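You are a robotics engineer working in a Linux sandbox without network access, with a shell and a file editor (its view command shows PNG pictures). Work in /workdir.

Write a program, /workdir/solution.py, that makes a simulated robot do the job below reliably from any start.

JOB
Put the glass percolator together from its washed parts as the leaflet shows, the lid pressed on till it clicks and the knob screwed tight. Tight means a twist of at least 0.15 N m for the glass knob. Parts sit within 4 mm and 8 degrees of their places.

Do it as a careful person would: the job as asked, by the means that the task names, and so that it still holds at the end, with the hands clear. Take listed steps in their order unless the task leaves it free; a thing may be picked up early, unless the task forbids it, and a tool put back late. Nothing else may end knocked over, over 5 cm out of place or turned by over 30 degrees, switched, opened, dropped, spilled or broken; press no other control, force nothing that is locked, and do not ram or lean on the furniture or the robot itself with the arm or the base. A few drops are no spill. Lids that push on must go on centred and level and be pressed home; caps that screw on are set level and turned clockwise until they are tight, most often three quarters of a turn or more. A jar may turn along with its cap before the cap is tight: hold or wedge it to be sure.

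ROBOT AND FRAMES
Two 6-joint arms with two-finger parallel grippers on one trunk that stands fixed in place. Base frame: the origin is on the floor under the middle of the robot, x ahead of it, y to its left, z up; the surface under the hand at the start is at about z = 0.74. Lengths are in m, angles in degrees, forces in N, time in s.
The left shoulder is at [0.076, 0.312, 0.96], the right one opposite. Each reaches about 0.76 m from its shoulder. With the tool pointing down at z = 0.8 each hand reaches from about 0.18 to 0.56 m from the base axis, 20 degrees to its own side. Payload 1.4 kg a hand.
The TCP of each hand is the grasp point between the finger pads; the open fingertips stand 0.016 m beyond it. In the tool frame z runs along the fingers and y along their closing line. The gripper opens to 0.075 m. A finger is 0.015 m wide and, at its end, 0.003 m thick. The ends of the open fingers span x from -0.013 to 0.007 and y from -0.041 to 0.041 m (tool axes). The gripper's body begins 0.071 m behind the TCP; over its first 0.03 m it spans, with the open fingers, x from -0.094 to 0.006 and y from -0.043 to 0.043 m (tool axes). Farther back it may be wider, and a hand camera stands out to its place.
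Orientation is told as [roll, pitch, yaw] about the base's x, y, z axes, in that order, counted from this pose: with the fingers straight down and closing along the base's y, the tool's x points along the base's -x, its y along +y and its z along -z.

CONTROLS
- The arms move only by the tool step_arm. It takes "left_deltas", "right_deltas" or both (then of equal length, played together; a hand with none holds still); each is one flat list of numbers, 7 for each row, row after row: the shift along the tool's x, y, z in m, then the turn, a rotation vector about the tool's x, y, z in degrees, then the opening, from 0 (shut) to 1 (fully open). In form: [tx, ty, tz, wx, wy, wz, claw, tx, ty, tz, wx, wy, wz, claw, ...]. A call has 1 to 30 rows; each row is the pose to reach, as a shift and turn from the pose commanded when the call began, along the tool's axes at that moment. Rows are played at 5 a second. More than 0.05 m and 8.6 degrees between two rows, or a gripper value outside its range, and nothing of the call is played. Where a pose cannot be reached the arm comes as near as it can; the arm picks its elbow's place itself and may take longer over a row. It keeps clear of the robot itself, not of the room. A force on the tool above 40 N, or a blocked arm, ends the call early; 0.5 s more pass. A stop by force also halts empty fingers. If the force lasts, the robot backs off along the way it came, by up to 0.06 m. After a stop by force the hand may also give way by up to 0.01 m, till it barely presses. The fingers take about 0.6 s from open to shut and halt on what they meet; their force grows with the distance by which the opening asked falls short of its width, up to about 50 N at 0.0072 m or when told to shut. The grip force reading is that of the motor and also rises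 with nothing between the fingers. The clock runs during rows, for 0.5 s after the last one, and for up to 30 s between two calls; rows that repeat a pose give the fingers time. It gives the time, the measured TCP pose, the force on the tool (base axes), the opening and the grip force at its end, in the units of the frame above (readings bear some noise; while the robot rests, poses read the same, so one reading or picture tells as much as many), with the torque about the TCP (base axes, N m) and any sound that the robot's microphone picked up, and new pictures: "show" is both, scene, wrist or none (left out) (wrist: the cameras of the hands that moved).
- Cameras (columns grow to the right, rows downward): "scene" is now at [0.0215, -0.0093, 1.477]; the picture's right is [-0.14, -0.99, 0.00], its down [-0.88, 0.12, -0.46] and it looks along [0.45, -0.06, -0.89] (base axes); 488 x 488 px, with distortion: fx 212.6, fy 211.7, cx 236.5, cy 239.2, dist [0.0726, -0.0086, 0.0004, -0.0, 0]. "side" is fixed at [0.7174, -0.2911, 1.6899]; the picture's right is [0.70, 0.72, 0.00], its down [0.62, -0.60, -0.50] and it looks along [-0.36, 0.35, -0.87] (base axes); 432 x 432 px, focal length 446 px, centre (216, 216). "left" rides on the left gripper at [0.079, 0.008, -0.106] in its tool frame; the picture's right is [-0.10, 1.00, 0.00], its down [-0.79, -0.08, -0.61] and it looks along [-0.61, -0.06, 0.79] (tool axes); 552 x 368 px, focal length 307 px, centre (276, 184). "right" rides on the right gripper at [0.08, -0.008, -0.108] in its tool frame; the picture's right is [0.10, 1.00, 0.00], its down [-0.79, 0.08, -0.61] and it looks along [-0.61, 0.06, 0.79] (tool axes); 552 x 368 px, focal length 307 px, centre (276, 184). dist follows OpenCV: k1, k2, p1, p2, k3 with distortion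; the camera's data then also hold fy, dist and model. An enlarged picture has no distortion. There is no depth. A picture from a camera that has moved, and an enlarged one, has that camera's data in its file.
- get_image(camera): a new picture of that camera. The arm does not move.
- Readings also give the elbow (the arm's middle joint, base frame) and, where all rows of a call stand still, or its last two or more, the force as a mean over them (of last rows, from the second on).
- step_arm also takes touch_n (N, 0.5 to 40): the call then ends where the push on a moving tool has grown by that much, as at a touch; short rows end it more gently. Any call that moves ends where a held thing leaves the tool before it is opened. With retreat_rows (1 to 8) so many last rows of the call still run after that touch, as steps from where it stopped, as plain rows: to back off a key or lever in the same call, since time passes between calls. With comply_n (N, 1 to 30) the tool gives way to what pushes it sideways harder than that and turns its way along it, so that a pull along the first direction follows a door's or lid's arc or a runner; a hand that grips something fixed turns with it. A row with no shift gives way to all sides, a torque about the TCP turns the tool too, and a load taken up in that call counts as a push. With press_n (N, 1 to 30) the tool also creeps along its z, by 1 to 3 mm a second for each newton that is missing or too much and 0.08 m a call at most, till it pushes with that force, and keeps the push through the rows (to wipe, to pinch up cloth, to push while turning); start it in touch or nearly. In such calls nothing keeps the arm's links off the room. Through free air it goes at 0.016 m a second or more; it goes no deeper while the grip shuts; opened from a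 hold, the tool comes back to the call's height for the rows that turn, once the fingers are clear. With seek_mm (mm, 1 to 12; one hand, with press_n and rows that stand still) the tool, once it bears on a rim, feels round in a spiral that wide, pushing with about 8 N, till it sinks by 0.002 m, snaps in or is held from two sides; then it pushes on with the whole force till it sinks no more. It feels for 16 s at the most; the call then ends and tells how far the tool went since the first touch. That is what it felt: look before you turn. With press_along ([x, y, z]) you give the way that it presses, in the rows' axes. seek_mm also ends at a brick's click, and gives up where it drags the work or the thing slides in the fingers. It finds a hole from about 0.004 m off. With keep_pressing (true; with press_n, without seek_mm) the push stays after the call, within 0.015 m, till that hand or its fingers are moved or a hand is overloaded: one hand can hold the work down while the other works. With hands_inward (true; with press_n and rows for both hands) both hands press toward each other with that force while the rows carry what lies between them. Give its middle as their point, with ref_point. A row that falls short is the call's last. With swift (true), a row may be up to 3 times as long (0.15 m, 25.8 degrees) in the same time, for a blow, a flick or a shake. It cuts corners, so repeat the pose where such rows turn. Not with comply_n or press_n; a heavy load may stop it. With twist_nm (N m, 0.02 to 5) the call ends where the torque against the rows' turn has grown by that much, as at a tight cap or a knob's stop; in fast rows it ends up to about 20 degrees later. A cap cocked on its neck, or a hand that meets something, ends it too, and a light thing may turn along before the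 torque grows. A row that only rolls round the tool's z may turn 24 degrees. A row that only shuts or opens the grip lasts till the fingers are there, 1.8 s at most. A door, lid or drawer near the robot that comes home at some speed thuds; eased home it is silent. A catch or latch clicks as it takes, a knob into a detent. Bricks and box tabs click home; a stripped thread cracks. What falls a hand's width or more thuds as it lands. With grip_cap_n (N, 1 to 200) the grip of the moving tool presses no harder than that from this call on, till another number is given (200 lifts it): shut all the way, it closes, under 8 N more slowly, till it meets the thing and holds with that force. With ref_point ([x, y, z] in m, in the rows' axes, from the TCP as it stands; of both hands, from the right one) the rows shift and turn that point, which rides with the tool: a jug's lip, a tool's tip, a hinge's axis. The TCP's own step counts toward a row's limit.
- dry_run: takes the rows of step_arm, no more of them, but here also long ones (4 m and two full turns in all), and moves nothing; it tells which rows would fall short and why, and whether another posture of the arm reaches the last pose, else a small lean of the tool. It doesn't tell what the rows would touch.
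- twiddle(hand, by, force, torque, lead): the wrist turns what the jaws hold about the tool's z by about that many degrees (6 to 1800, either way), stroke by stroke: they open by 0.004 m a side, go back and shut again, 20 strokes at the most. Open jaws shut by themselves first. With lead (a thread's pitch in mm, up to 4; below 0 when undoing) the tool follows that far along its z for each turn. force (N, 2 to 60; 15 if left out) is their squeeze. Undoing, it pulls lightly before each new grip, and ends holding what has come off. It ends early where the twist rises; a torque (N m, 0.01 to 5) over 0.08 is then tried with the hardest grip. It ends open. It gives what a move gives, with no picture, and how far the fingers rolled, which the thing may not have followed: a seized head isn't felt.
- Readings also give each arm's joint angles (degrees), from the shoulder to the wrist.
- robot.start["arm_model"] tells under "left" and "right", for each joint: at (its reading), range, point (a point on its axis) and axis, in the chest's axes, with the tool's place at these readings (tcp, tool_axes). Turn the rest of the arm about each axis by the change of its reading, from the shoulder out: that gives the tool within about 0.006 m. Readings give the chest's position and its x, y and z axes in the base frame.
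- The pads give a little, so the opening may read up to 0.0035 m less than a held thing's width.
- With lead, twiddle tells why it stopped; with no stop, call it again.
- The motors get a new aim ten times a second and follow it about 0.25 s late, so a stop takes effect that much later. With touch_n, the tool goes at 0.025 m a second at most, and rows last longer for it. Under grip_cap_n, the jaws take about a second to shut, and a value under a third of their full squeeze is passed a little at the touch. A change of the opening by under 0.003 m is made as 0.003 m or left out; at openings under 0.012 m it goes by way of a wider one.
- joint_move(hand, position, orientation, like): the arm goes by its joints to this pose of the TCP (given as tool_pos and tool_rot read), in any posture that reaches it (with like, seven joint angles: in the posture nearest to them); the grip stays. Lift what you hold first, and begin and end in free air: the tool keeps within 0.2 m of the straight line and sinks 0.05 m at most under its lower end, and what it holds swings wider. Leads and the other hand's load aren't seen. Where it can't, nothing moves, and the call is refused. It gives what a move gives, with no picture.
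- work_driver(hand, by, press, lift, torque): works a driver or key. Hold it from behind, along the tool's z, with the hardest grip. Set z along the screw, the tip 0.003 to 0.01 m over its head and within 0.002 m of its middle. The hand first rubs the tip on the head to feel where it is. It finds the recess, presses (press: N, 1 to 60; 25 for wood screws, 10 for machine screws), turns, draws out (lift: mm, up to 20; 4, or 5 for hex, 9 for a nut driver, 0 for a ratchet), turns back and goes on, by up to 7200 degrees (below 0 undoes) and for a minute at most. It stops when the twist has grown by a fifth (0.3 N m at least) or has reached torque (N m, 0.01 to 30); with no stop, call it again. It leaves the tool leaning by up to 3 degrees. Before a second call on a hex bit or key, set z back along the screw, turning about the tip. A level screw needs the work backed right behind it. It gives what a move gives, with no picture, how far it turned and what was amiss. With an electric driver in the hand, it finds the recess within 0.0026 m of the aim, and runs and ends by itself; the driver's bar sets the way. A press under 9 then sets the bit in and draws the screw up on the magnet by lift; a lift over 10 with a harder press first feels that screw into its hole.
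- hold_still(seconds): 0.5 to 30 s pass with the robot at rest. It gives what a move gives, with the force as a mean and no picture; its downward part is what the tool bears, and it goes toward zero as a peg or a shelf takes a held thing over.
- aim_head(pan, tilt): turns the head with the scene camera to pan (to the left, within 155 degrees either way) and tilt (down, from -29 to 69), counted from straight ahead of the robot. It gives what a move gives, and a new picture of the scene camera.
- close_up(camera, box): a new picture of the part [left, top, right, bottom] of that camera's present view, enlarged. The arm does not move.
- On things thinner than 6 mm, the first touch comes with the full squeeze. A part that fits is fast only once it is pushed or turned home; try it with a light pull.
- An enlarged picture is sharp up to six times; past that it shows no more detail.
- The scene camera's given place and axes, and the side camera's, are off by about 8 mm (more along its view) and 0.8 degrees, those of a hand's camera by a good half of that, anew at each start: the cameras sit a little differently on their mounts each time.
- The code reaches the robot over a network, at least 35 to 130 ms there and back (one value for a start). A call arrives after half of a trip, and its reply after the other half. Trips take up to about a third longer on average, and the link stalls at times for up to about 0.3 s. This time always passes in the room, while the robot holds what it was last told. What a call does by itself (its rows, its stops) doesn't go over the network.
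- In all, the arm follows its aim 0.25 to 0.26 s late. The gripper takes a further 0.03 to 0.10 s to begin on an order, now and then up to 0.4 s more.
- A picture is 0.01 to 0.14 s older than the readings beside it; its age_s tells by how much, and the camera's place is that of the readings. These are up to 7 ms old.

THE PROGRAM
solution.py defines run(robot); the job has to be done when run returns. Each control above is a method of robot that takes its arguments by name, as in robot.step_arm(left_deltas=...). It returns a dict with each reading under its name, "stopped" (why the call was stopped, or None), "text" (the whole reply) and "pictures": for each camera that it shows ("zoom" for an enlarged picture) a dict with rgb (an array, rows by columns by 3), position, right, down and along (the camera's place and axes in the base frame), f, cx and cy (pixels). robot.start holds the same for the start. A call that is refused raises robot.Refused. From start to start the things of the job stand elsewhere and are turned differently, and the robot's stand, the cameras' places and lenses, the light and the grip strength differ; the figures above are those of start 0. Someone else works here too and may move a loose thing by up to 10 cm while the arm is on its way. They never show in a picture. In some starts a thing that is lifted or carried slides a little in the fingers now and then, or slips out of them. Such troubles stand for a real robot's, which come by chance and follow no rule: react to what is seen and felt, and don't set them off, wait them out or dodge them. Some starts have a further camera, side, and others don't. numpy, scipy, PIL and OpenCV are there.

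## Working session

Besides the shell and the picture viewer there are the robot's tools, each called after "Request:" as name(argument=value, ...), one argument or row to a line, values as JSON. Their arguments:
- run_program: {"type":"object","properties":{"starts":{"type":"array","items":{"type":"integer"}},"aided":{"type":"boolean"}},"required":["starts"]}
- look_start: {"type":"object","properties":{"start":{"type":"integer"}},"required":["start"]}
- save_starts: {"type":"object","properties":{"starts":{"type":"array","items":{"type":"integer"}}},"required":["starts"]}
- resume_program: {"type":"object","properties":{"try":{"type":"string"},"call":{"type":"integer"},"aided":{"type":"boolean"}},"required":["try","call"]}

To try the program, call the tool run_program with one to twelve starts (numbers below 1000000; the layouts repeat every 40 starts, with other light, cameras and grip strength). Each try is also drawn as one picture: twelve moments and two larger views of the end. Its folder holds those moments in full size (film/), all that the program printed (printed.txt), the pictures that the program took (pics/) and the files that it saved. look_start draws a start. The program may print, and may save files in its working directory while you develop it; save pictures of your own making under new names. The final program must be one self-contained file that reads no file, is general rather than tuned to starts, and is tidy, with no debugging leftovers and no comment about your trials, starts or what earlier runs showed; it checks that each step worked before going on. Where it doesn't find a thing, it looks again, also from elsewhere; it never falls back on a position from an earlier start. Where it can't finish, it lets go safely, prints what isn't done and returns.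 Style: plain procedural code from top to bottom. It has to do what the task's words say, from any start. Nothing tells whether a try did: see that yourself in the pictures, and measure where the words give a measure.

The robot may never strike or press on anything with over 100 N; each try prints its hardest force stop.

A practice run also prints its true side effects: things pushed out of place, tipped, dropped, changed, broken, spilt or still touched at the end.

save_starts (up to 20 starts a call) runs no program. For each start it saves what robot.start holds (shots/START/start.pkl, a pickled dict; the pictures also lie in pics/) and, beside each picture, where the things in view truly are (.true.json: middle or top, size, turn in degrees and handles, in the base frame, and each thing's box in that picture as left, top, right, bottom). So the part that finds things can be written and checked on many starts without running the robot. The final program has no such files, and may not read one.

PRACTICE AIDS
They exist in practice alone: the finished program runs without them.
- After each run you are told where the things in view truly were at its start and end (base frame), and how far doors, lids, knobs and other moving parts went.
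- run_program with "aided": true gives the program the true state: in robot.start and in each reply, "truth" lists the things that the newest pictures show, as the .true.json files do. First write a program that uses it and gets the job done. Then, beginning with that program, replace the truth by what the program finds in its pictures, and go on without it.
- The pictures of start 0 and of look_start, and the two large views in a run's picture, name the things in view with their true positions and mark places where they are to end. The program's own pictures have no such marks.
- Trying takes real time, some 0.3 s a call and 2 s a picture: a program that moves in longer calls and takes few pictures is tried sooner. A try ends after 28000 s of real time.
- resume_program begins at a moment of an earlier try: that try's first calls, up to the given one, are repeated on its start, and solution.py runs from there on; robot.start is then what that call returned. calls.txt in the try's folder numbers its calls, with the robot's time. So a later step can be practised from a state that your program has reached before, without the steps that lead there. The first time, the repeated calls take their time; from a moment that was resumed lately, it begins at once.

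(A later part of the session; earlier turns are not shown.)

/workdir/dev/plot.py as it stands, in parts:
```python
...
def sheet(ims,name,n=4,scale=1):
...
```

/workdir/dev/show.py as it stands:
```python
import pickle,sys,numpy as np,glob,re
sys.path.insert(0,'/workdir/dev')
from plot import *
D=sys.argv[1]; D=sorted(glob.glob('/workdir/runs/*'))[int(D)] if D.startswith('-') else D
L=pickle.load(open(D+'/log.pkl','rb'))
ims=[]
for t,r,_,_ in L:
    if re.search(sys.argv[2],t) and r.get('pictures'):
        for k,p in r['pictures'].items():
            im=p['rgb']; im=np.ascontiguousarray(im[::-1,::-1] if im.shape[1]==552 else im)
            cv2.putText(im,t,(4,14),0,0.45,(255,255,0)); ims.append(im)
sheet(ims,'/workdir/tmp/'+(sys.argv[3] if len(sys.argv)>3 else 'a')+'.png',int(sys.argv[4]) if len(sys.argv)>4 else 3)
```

View /workdir/tmp/a.png

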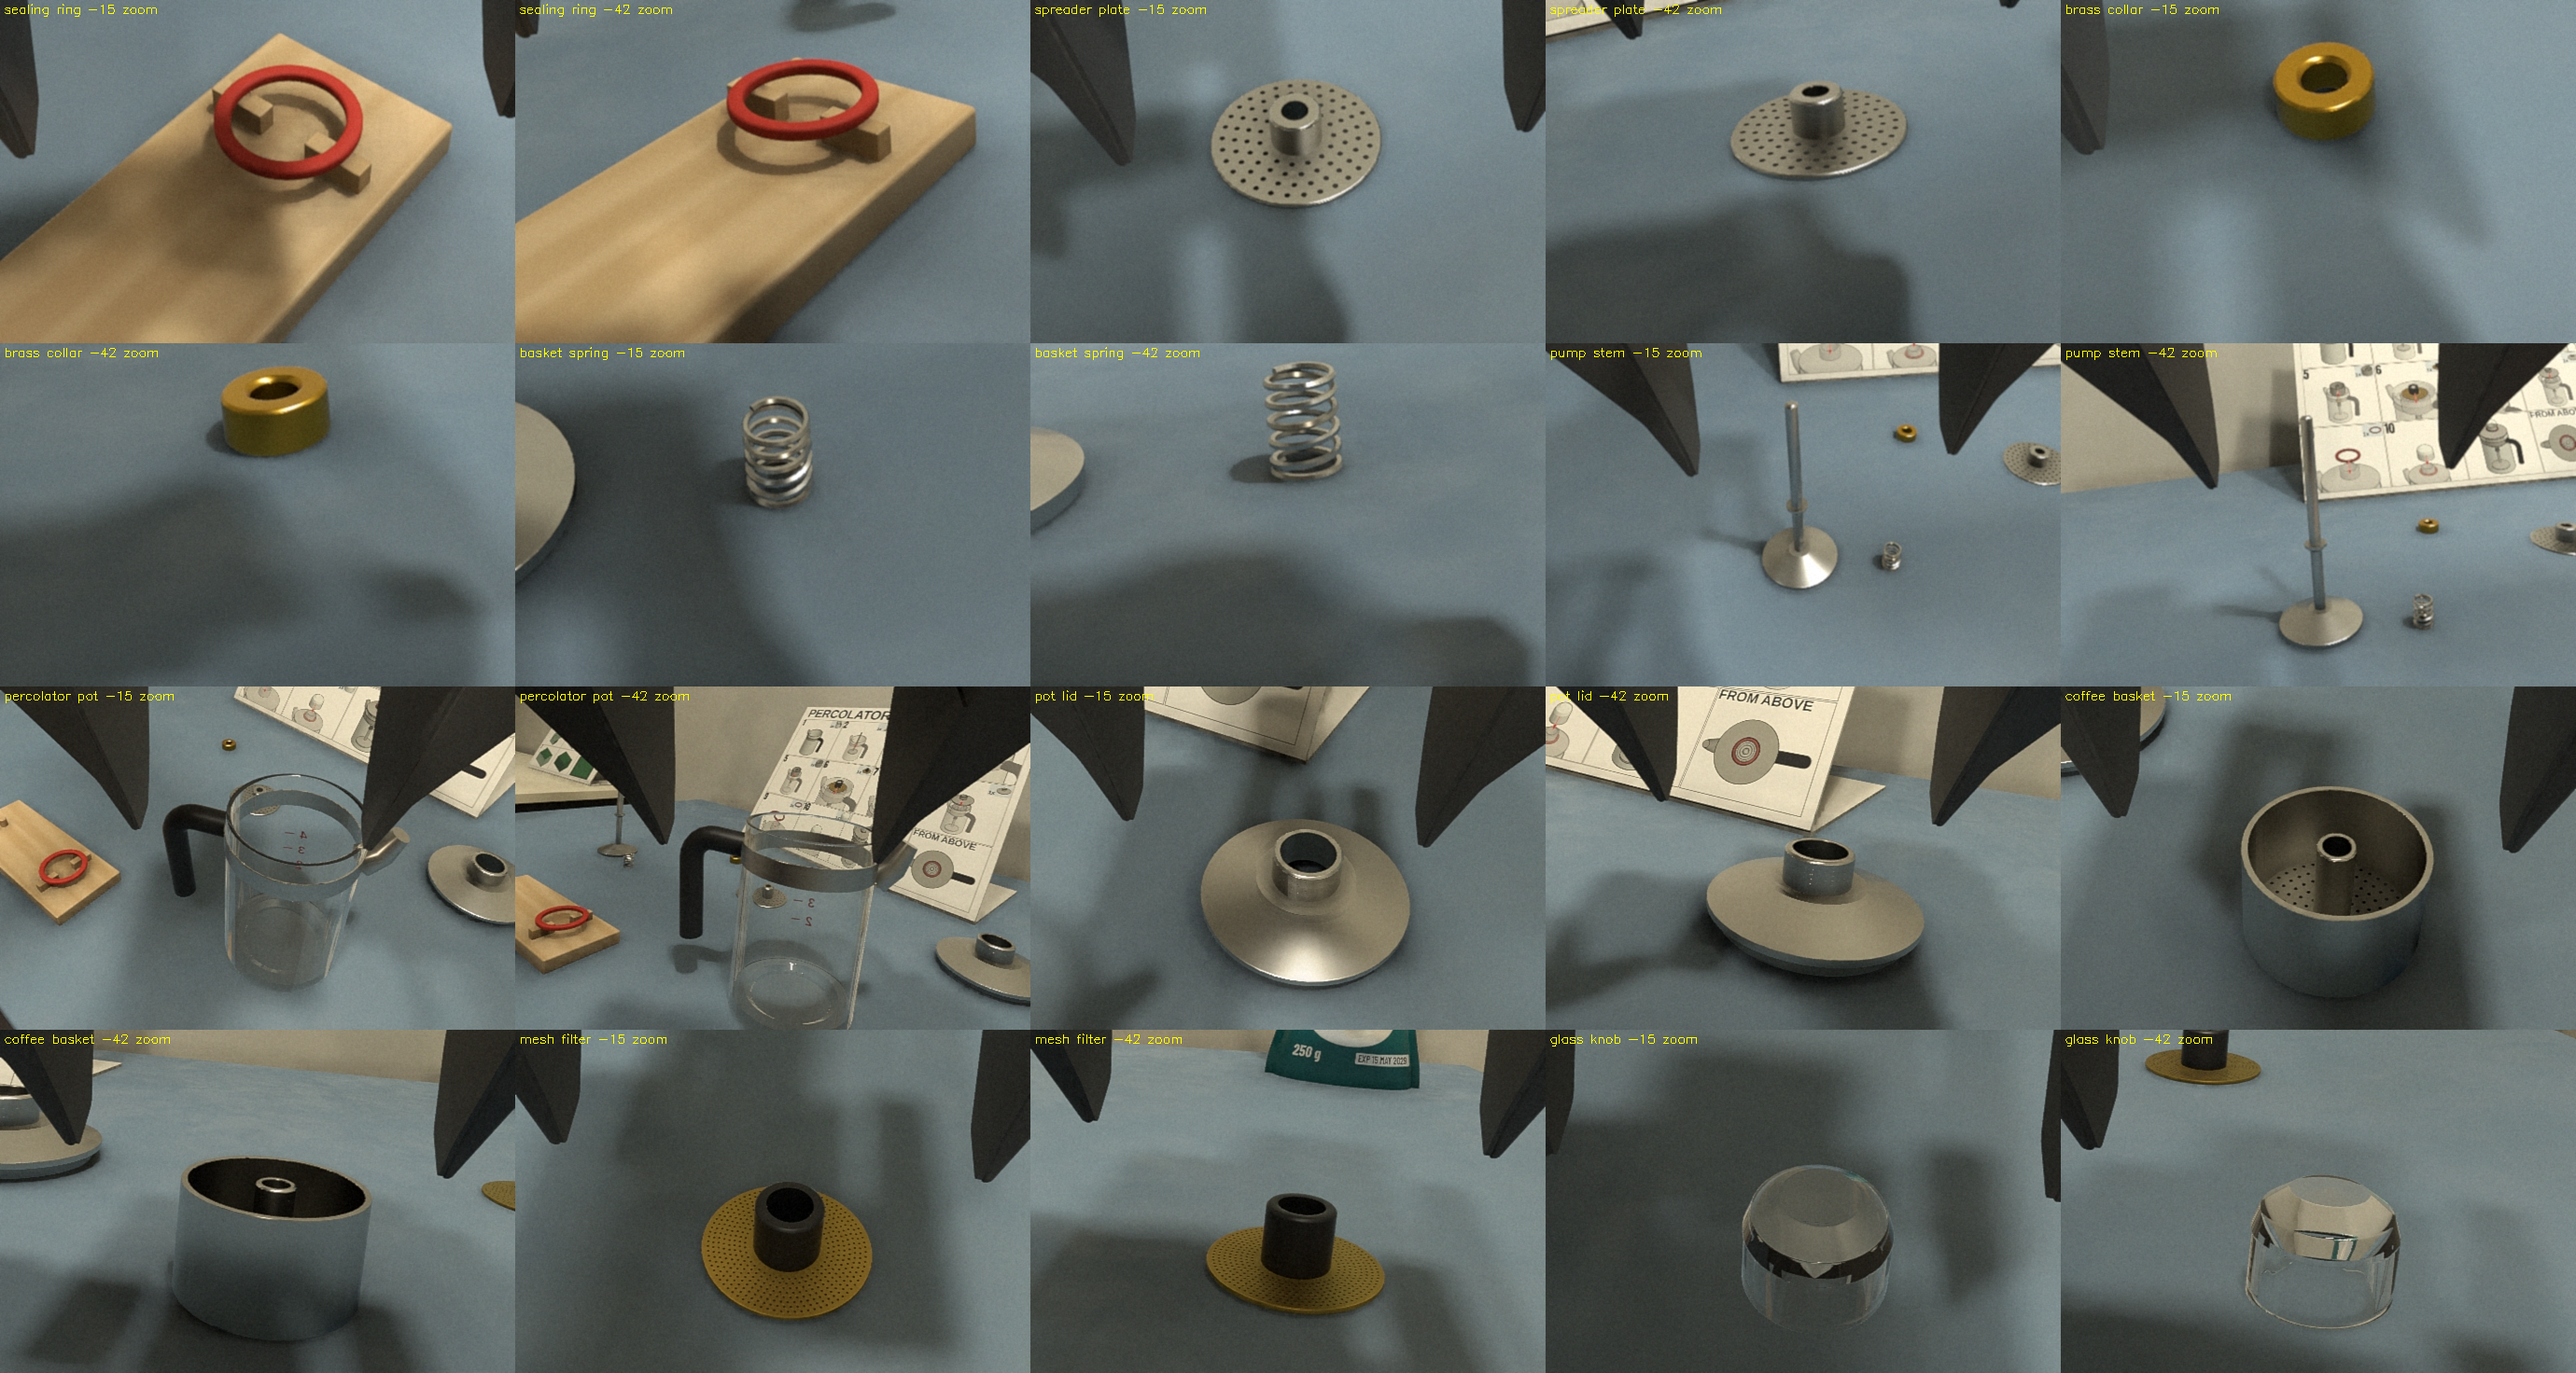

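```bash
cd /workdir; python3 dev/show.py runs/010_start4 '.' b 4; cat runs/010_start4/solution.py | tail -50
```

```text
    for it in range(60):
        pp,R,ax,pts=fk(m,q)
        e=np.r_[p-pp,0.2*Rot.from_matrix(Rt@R.T).as_rotvec()]
        if np.linalg.norm(e)<1e-4: return q,True
        J=np.vstack([np.cross(ax,pp-pts).T,0.2*ax.T])
        dq=J.T@np.linalg.solve(J@J.T+1e-4*np.eye(6),e)
        dq*=min(1,0.4/np.abs(dq).max())
        q=np.clip(q+np.degrees(dq),lo,hi)
    return q,False
def gotoq(h,qs,tag='',**kw):
    m=S['robot'].start['arm_model'][h]
    p0,R0=S['cmd'][h]; rows=[]
    for q in qs:
        p,R,_,_=fk(m,q)
        rows+=[*(R0.T@(p-p0)),*np.degrees(Rot.from_matrix(R0.T@R).as_rotvec()),S['claw'][h]]
    S['cmd'][h]=(p,R); S['q']=np.array(q)
    r=keep(S['robot'].step_arm(**{h+'_deltas':[float(x) for x in rows]},**kw),tag)
    LOG[-1][1]['qcmd']=np.array(q)
    return r
def proj(p,X):
    d=np.array(X)-p['position']; z=d@p['along']
    return np.array([p['cx']+p['f']*d@p['right']/z, p['cy']+p['f']*d@p['down']/z]),z
def zat(cam,p,X,r,tag):
    uv,z=proj(p,X); r=r*p['f']/z; a=1.5 if cam in('left','right') else 1
    return zoom(cam,[uv[0]-r*a,uv[1]-r,uv[0]+r*a,uv[1]+r],tag)
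def run(robot):
    init(robot)
    T={t['name']:t for t in robot.start['truth']}
    c=np.array(T['pump stem']['centre']); h='left'
    R=orient(radial(h,c),-40); view=R@np.array([-0.6,0,0.8])
    goto(h,[0.3,0.3,0.96],R)
    goto(h,c+[0,0,0.05]-view*0.09,R,hold=4); p=img(h,'stem full')
    zat(h,p,c+[0,0,0.065],0.03,'z stem top'); zat(h,p,c+[0,0,0.0],0.035,'z stem mid'); zat(h,p,c+[0,0,-0.055],0.035,'z stem foot')
    goto(h,[0.3,0.3,0.96],R); goto(h,[0.3,0.45,0.98],orient(30,0))
    h='right'; c=np.array(T['percolator pot']['centre'])
    R=orient(radial(h,c),5); goto(h,[0.3,-0.3,0.98],R)
    goto(h,c+[0,0,0.17]+R@np.array([-0.05,0,0]),R,hold=4); p=img(h,'z pot top'); zat(h,p,c+[0,0,-0.06],0.05,'z pot floor')
    R=orient(radial(h,c),-20); view=R@np.array([-0.6,0,0.8])
    goto(h,c+[0,0,0.13]-view*0.03,R,hold=4); p=img(h,'z pot'); zat(h,p,c+[0,0,0.05],0.055,'z pot rim')
    # the left hand watches the right one
    goto('right',[0.40,-0.10,0.97],orient(0,0),hold=4,claw=0.3)
    goto('left',[0.36,0.25,1.0],orient(-90,-20)); goto('left',[0.39,0.22,1.04],orient(-90,-48),hold=4); show('left'); show('right')
    p=img('left','g side'); zat('left',p,[0.43,-0.1,1.08],0.16,'g side zoom');zat('left',p,[0.43,-0.1,1.0],0.07,'g side zoom')
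    goto('right',[0.38,-0.10,0.97],orient(90,0),hold=4,claw=0.3)
    p=img('left','g front'); zat('left',p,[0.38,-0.06,1.08],0.16,'g front zoom');zat('left',p,[0.38,-0.1,1.0],0.07,'g front zoom')
    goto('right',[0.36,-0.14,0.97],orient(-75,0),hold=4,claw=1)
    p=img('left','g back'); zat('left',p,[0.36,-0.14,1.08],0.16,'g back zoom')
    goto('left',[0.33,0.15,0.93],orient(-115,-35),hold=4); show('left'); img('left','g base')
    img('side','g sidecam')
    dump()
```

View /workdir/tmp/b.png

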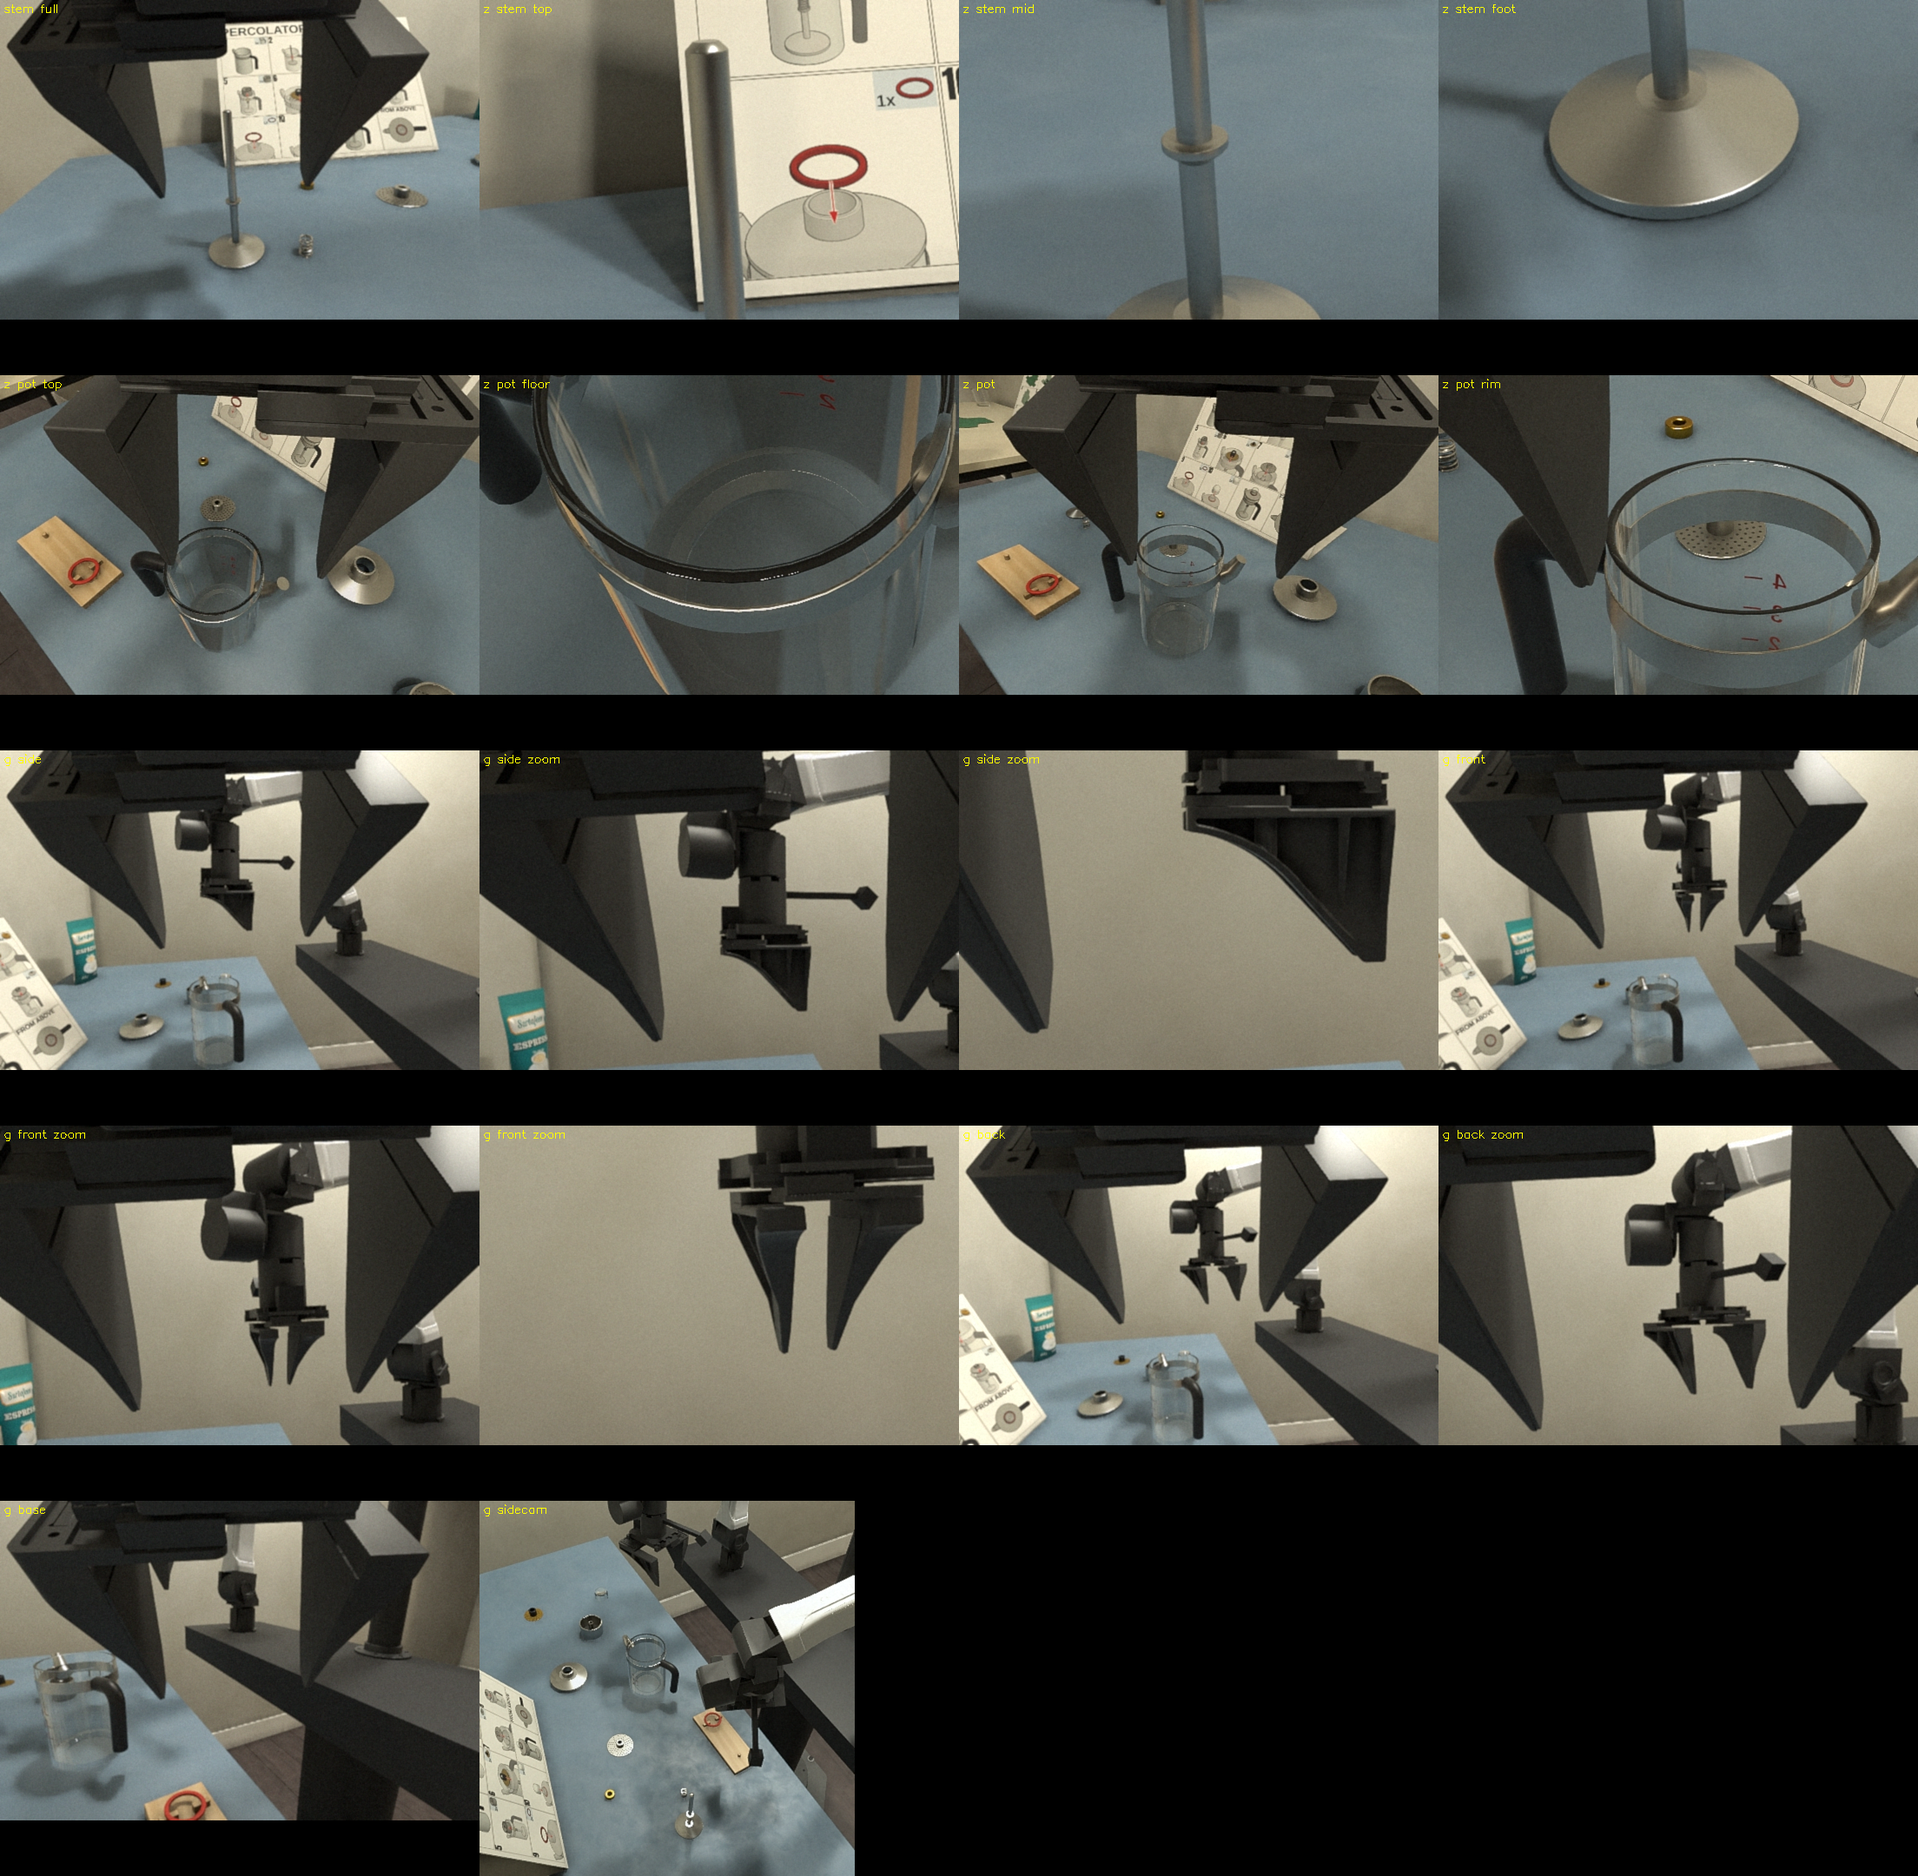

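```bash
cd /workdir; grep -h -o "out of reach[^\"]*" runs/*/printed.txt | head -3; python3 - <<'E'
import pickle,glob
seen=set()
for f in glob.glob('runs/*/log.pkl'):
    for t,r,_,_ in pickle.load(open(f,'rb')):
        tx=r.get('text','')
        if 'reach' in tx or r.get('stopped'):
            k=tx[:60]
            if k not in seen and len(seen)<4: seen.add(k); print(f,repr(tx[:700]),r.get('stopped'),'\n')
L=pickle.load(open('runs/011_start1/log.pkl','rb'))
print(L[3][1]['text']); print(L[3][1].keys())
import json
for s in (0,4,10,20,23):
  for f in glob.glob(f'shots/{s}/pics/*scene*.true.json'):
    print(s,[(t['name'],t['centre'],t['size'],t['yaw']) for t in json.load(open(f))['things'] if t['name'] in('leaflet',) or 'bag' in t['name']])
E
```

```text
runs/010_start4/log.pkl 'clock: 12.2\nleft_tool_pos: [0.302, 0.4469, 0.9786]\nleft_tool_rot: [-0.7, -1.0, 29.0]\nleft_contact_force: [-1.4, -2.0, -1.5]\nleft_torque: [0.05, -0.05, -0.05]\nleft_finger_gap: 0.075\nleft_finger_force: 0.1\nleft_joint angles: [-31.3, 11.1, 0.0, 92.6, 75.4, 89.3, -2.3]\nleft_elbow: [0.1199, 0.3371, 1.2192]\nright_tool_pos: [0.3901, -0.1711, 0.9746]\nright_tool_rot: [-0.1, 3.6, 30.2]\nright_contact_force: [-4.1, -1.2, -0.5]\nright_torque: [0.03, -0.03, 0.04]\nright_finger_gap: 0.075\nright_finger_force: 0.0\nright_joint angles: [22.6, 32.6, 0.0, 64.5, 86.5, 90.6, -7.6]\nright_elbow: [0.21, -0.238, 1.1822]\nright hand out of reach, approached as far as the arm can: row 6 (row 6: joint 4 at its end (1 is at ' None 

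runs/006_start4/log.pkl "clock: 10.3\nleft_tool_pos: [0.2755, 0.1096, 0.841]\nleft_tool_rot: [0.1, -41.2, -41.3]\nleft_contact_force: [-0.9, -1.9, 2.0]\nleft_torque: [0.02, 0.06, 0.02]\nleft_finger_gap: 0.075\nleft_finger_force: 0.1\nleft_joint angles: [41.6, -9.7, 0.0, 155.6, -7.1, 90.3, 0.2]\nleft_elbow: [0.0419, 0.316, 1.2203]\nleft hand out of reach, approached as far as the arm can: row 5 (row 5: the arm would meet the robot's body; short by 0.028 m and 0.0 degrees)\nright_tool_pos: [0.2235, -0.4952, 1.0084]\nright_tool_rot: [0.0, -0.6, -0.9]\nright_contact_force: [0.1, -0.9, -0.6]\nright_torque: [0.02, 0.0, 0.01]\nright_finger_gap: 0.075\nright_finger_force: 0.2\nright_joint angles: [-43.5, 2.7, 0.0, 95.2, 81.6, 89.6, -42.7]\n" None 

runs/006_start4/log.pkl 'clock: 14.2\nleft_tool_pos: [0.486, 0.0346, 0.9959]\nleft_tool_rot: [-0.5, -21.7, -32.8]\nleft_contact_force: [-4.5, 2.0, -1.2]\nleft_torque: [-0.1, -0.15, -0.03]\nleft_finger_gap: 0.075\nleft_finger_force: 0.1\nleft_joint angles: [31.7, 52.3, 0.0, 24.5, 81.4, 89.1, -1.0]\nleft_elbow: [0.2551, 0.18, 1.1209]\nleft hand out of reach, approached as far as the arm can: row 8 (row 8: joint 4 at its end (1 is at the shoulder); short by 0.017 m and 2.0 degrees)\nright_tool_pos: [0.2235, -0.4952, 1.0084]\nright_tool_rot: [0.0, -0.6, -0.9]\nright_contact_force: [0.4, 0.7, -0.3]\nright_torque: [0.0, -0.03, -0.01]\nright_finger_gap: 0.075\nright_finger_force: 0.1\nright_joint angles: [-43.5, 2.7, 0.0, 95.2, 81.6, 89.6' None 

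runs/006_start4/log.pkl "clock: 25.8\nleft_tool_pos: [0.5392, 0.1216, 0.9992]\nleft_tool_rot: [-0.4, -24.2, -21.6]\nleft_contact_force: [-4.0, 1.1, -1.6]\nleft_torque: [0.02, -0.06, 0.01]\nleft_finger_gap: 0.075\nleft_finger_force: 0.0\nleft_joint angles: [20.2, 52.0, 0.0, 24.8, 79.0, 89.1, -1.3]\nleft_elbow: [0.2741, 0.2211, 1.1219]\nleft hand out of reach, approached as far as the arm can: row 5 (row 5: the arm can't take that pose from this posture; short by 0.015 m and 4.0 degrees)\nright_tool_pos: [0.2234, -0.4951, 1.0084]\nright_tool_rot: [0.0, -0.6, -0.9]\nright_contact_force: [-0.1, 0.3, -0.1]\nright_torque: [0.01, -0.02, -0.02]\nright_finger_gap: 0.075\nright_finger_force: 0.0\nright_joint angles: [-43.5, 2.7, 0.0, 95.2, 8" None 
Traceback (most recent call last):
  File "<stdin>", line 9, in <module>
FileNotFoundError: [Errno 2] No such file or directory: 'runs/011_start1/log.pkl'
```

```bash
cd /workdir; python3 - <<'E'
import sys; sys.path.insert(0,'dev')
from plot import *
from PIL import Image
import numpy as np
ims=[np.array(Image.open(f'shots/{s}/pics/000_scene.png').convert('RGB'))[60:400] for s in (1,2,10,13,20,23,25,26)]
sheet(ims,'tmp/a.png',4)
E
```

```text
(no output)
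```

View /workdir/tmp/a.png

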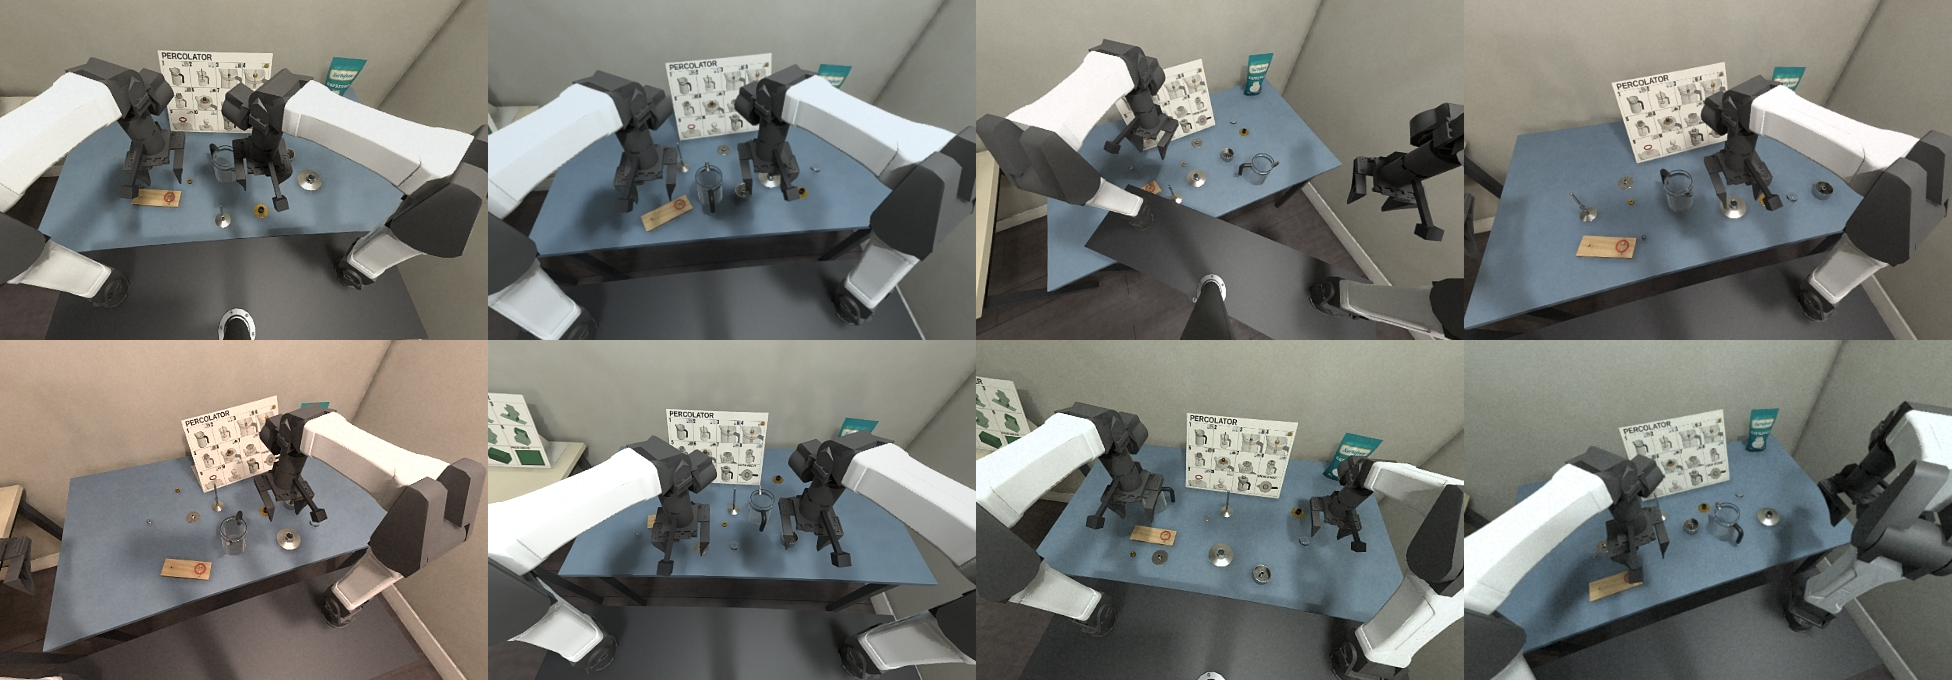

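```bash
cd /workdir; python3 - <<'E'
import json,glob
for s in (0,2,4,10,20,23):
  for f in glob.glob(f'shots/{s}/pics/*scene*.true.json'):
    print(s,[(t['name'],t['centre'],t['size'],t['yaw']) for t in json.load(open(f))['things'] if t['name'] in('leaflet',) or 'bag' in t['name']])
E
```

```text
0 []
2 []
4 []
10 [('leaflet', [0.588, 0.48, 0.873], [0.42, 0.193, 0.265], -43.0)]
20 []
23 []
```

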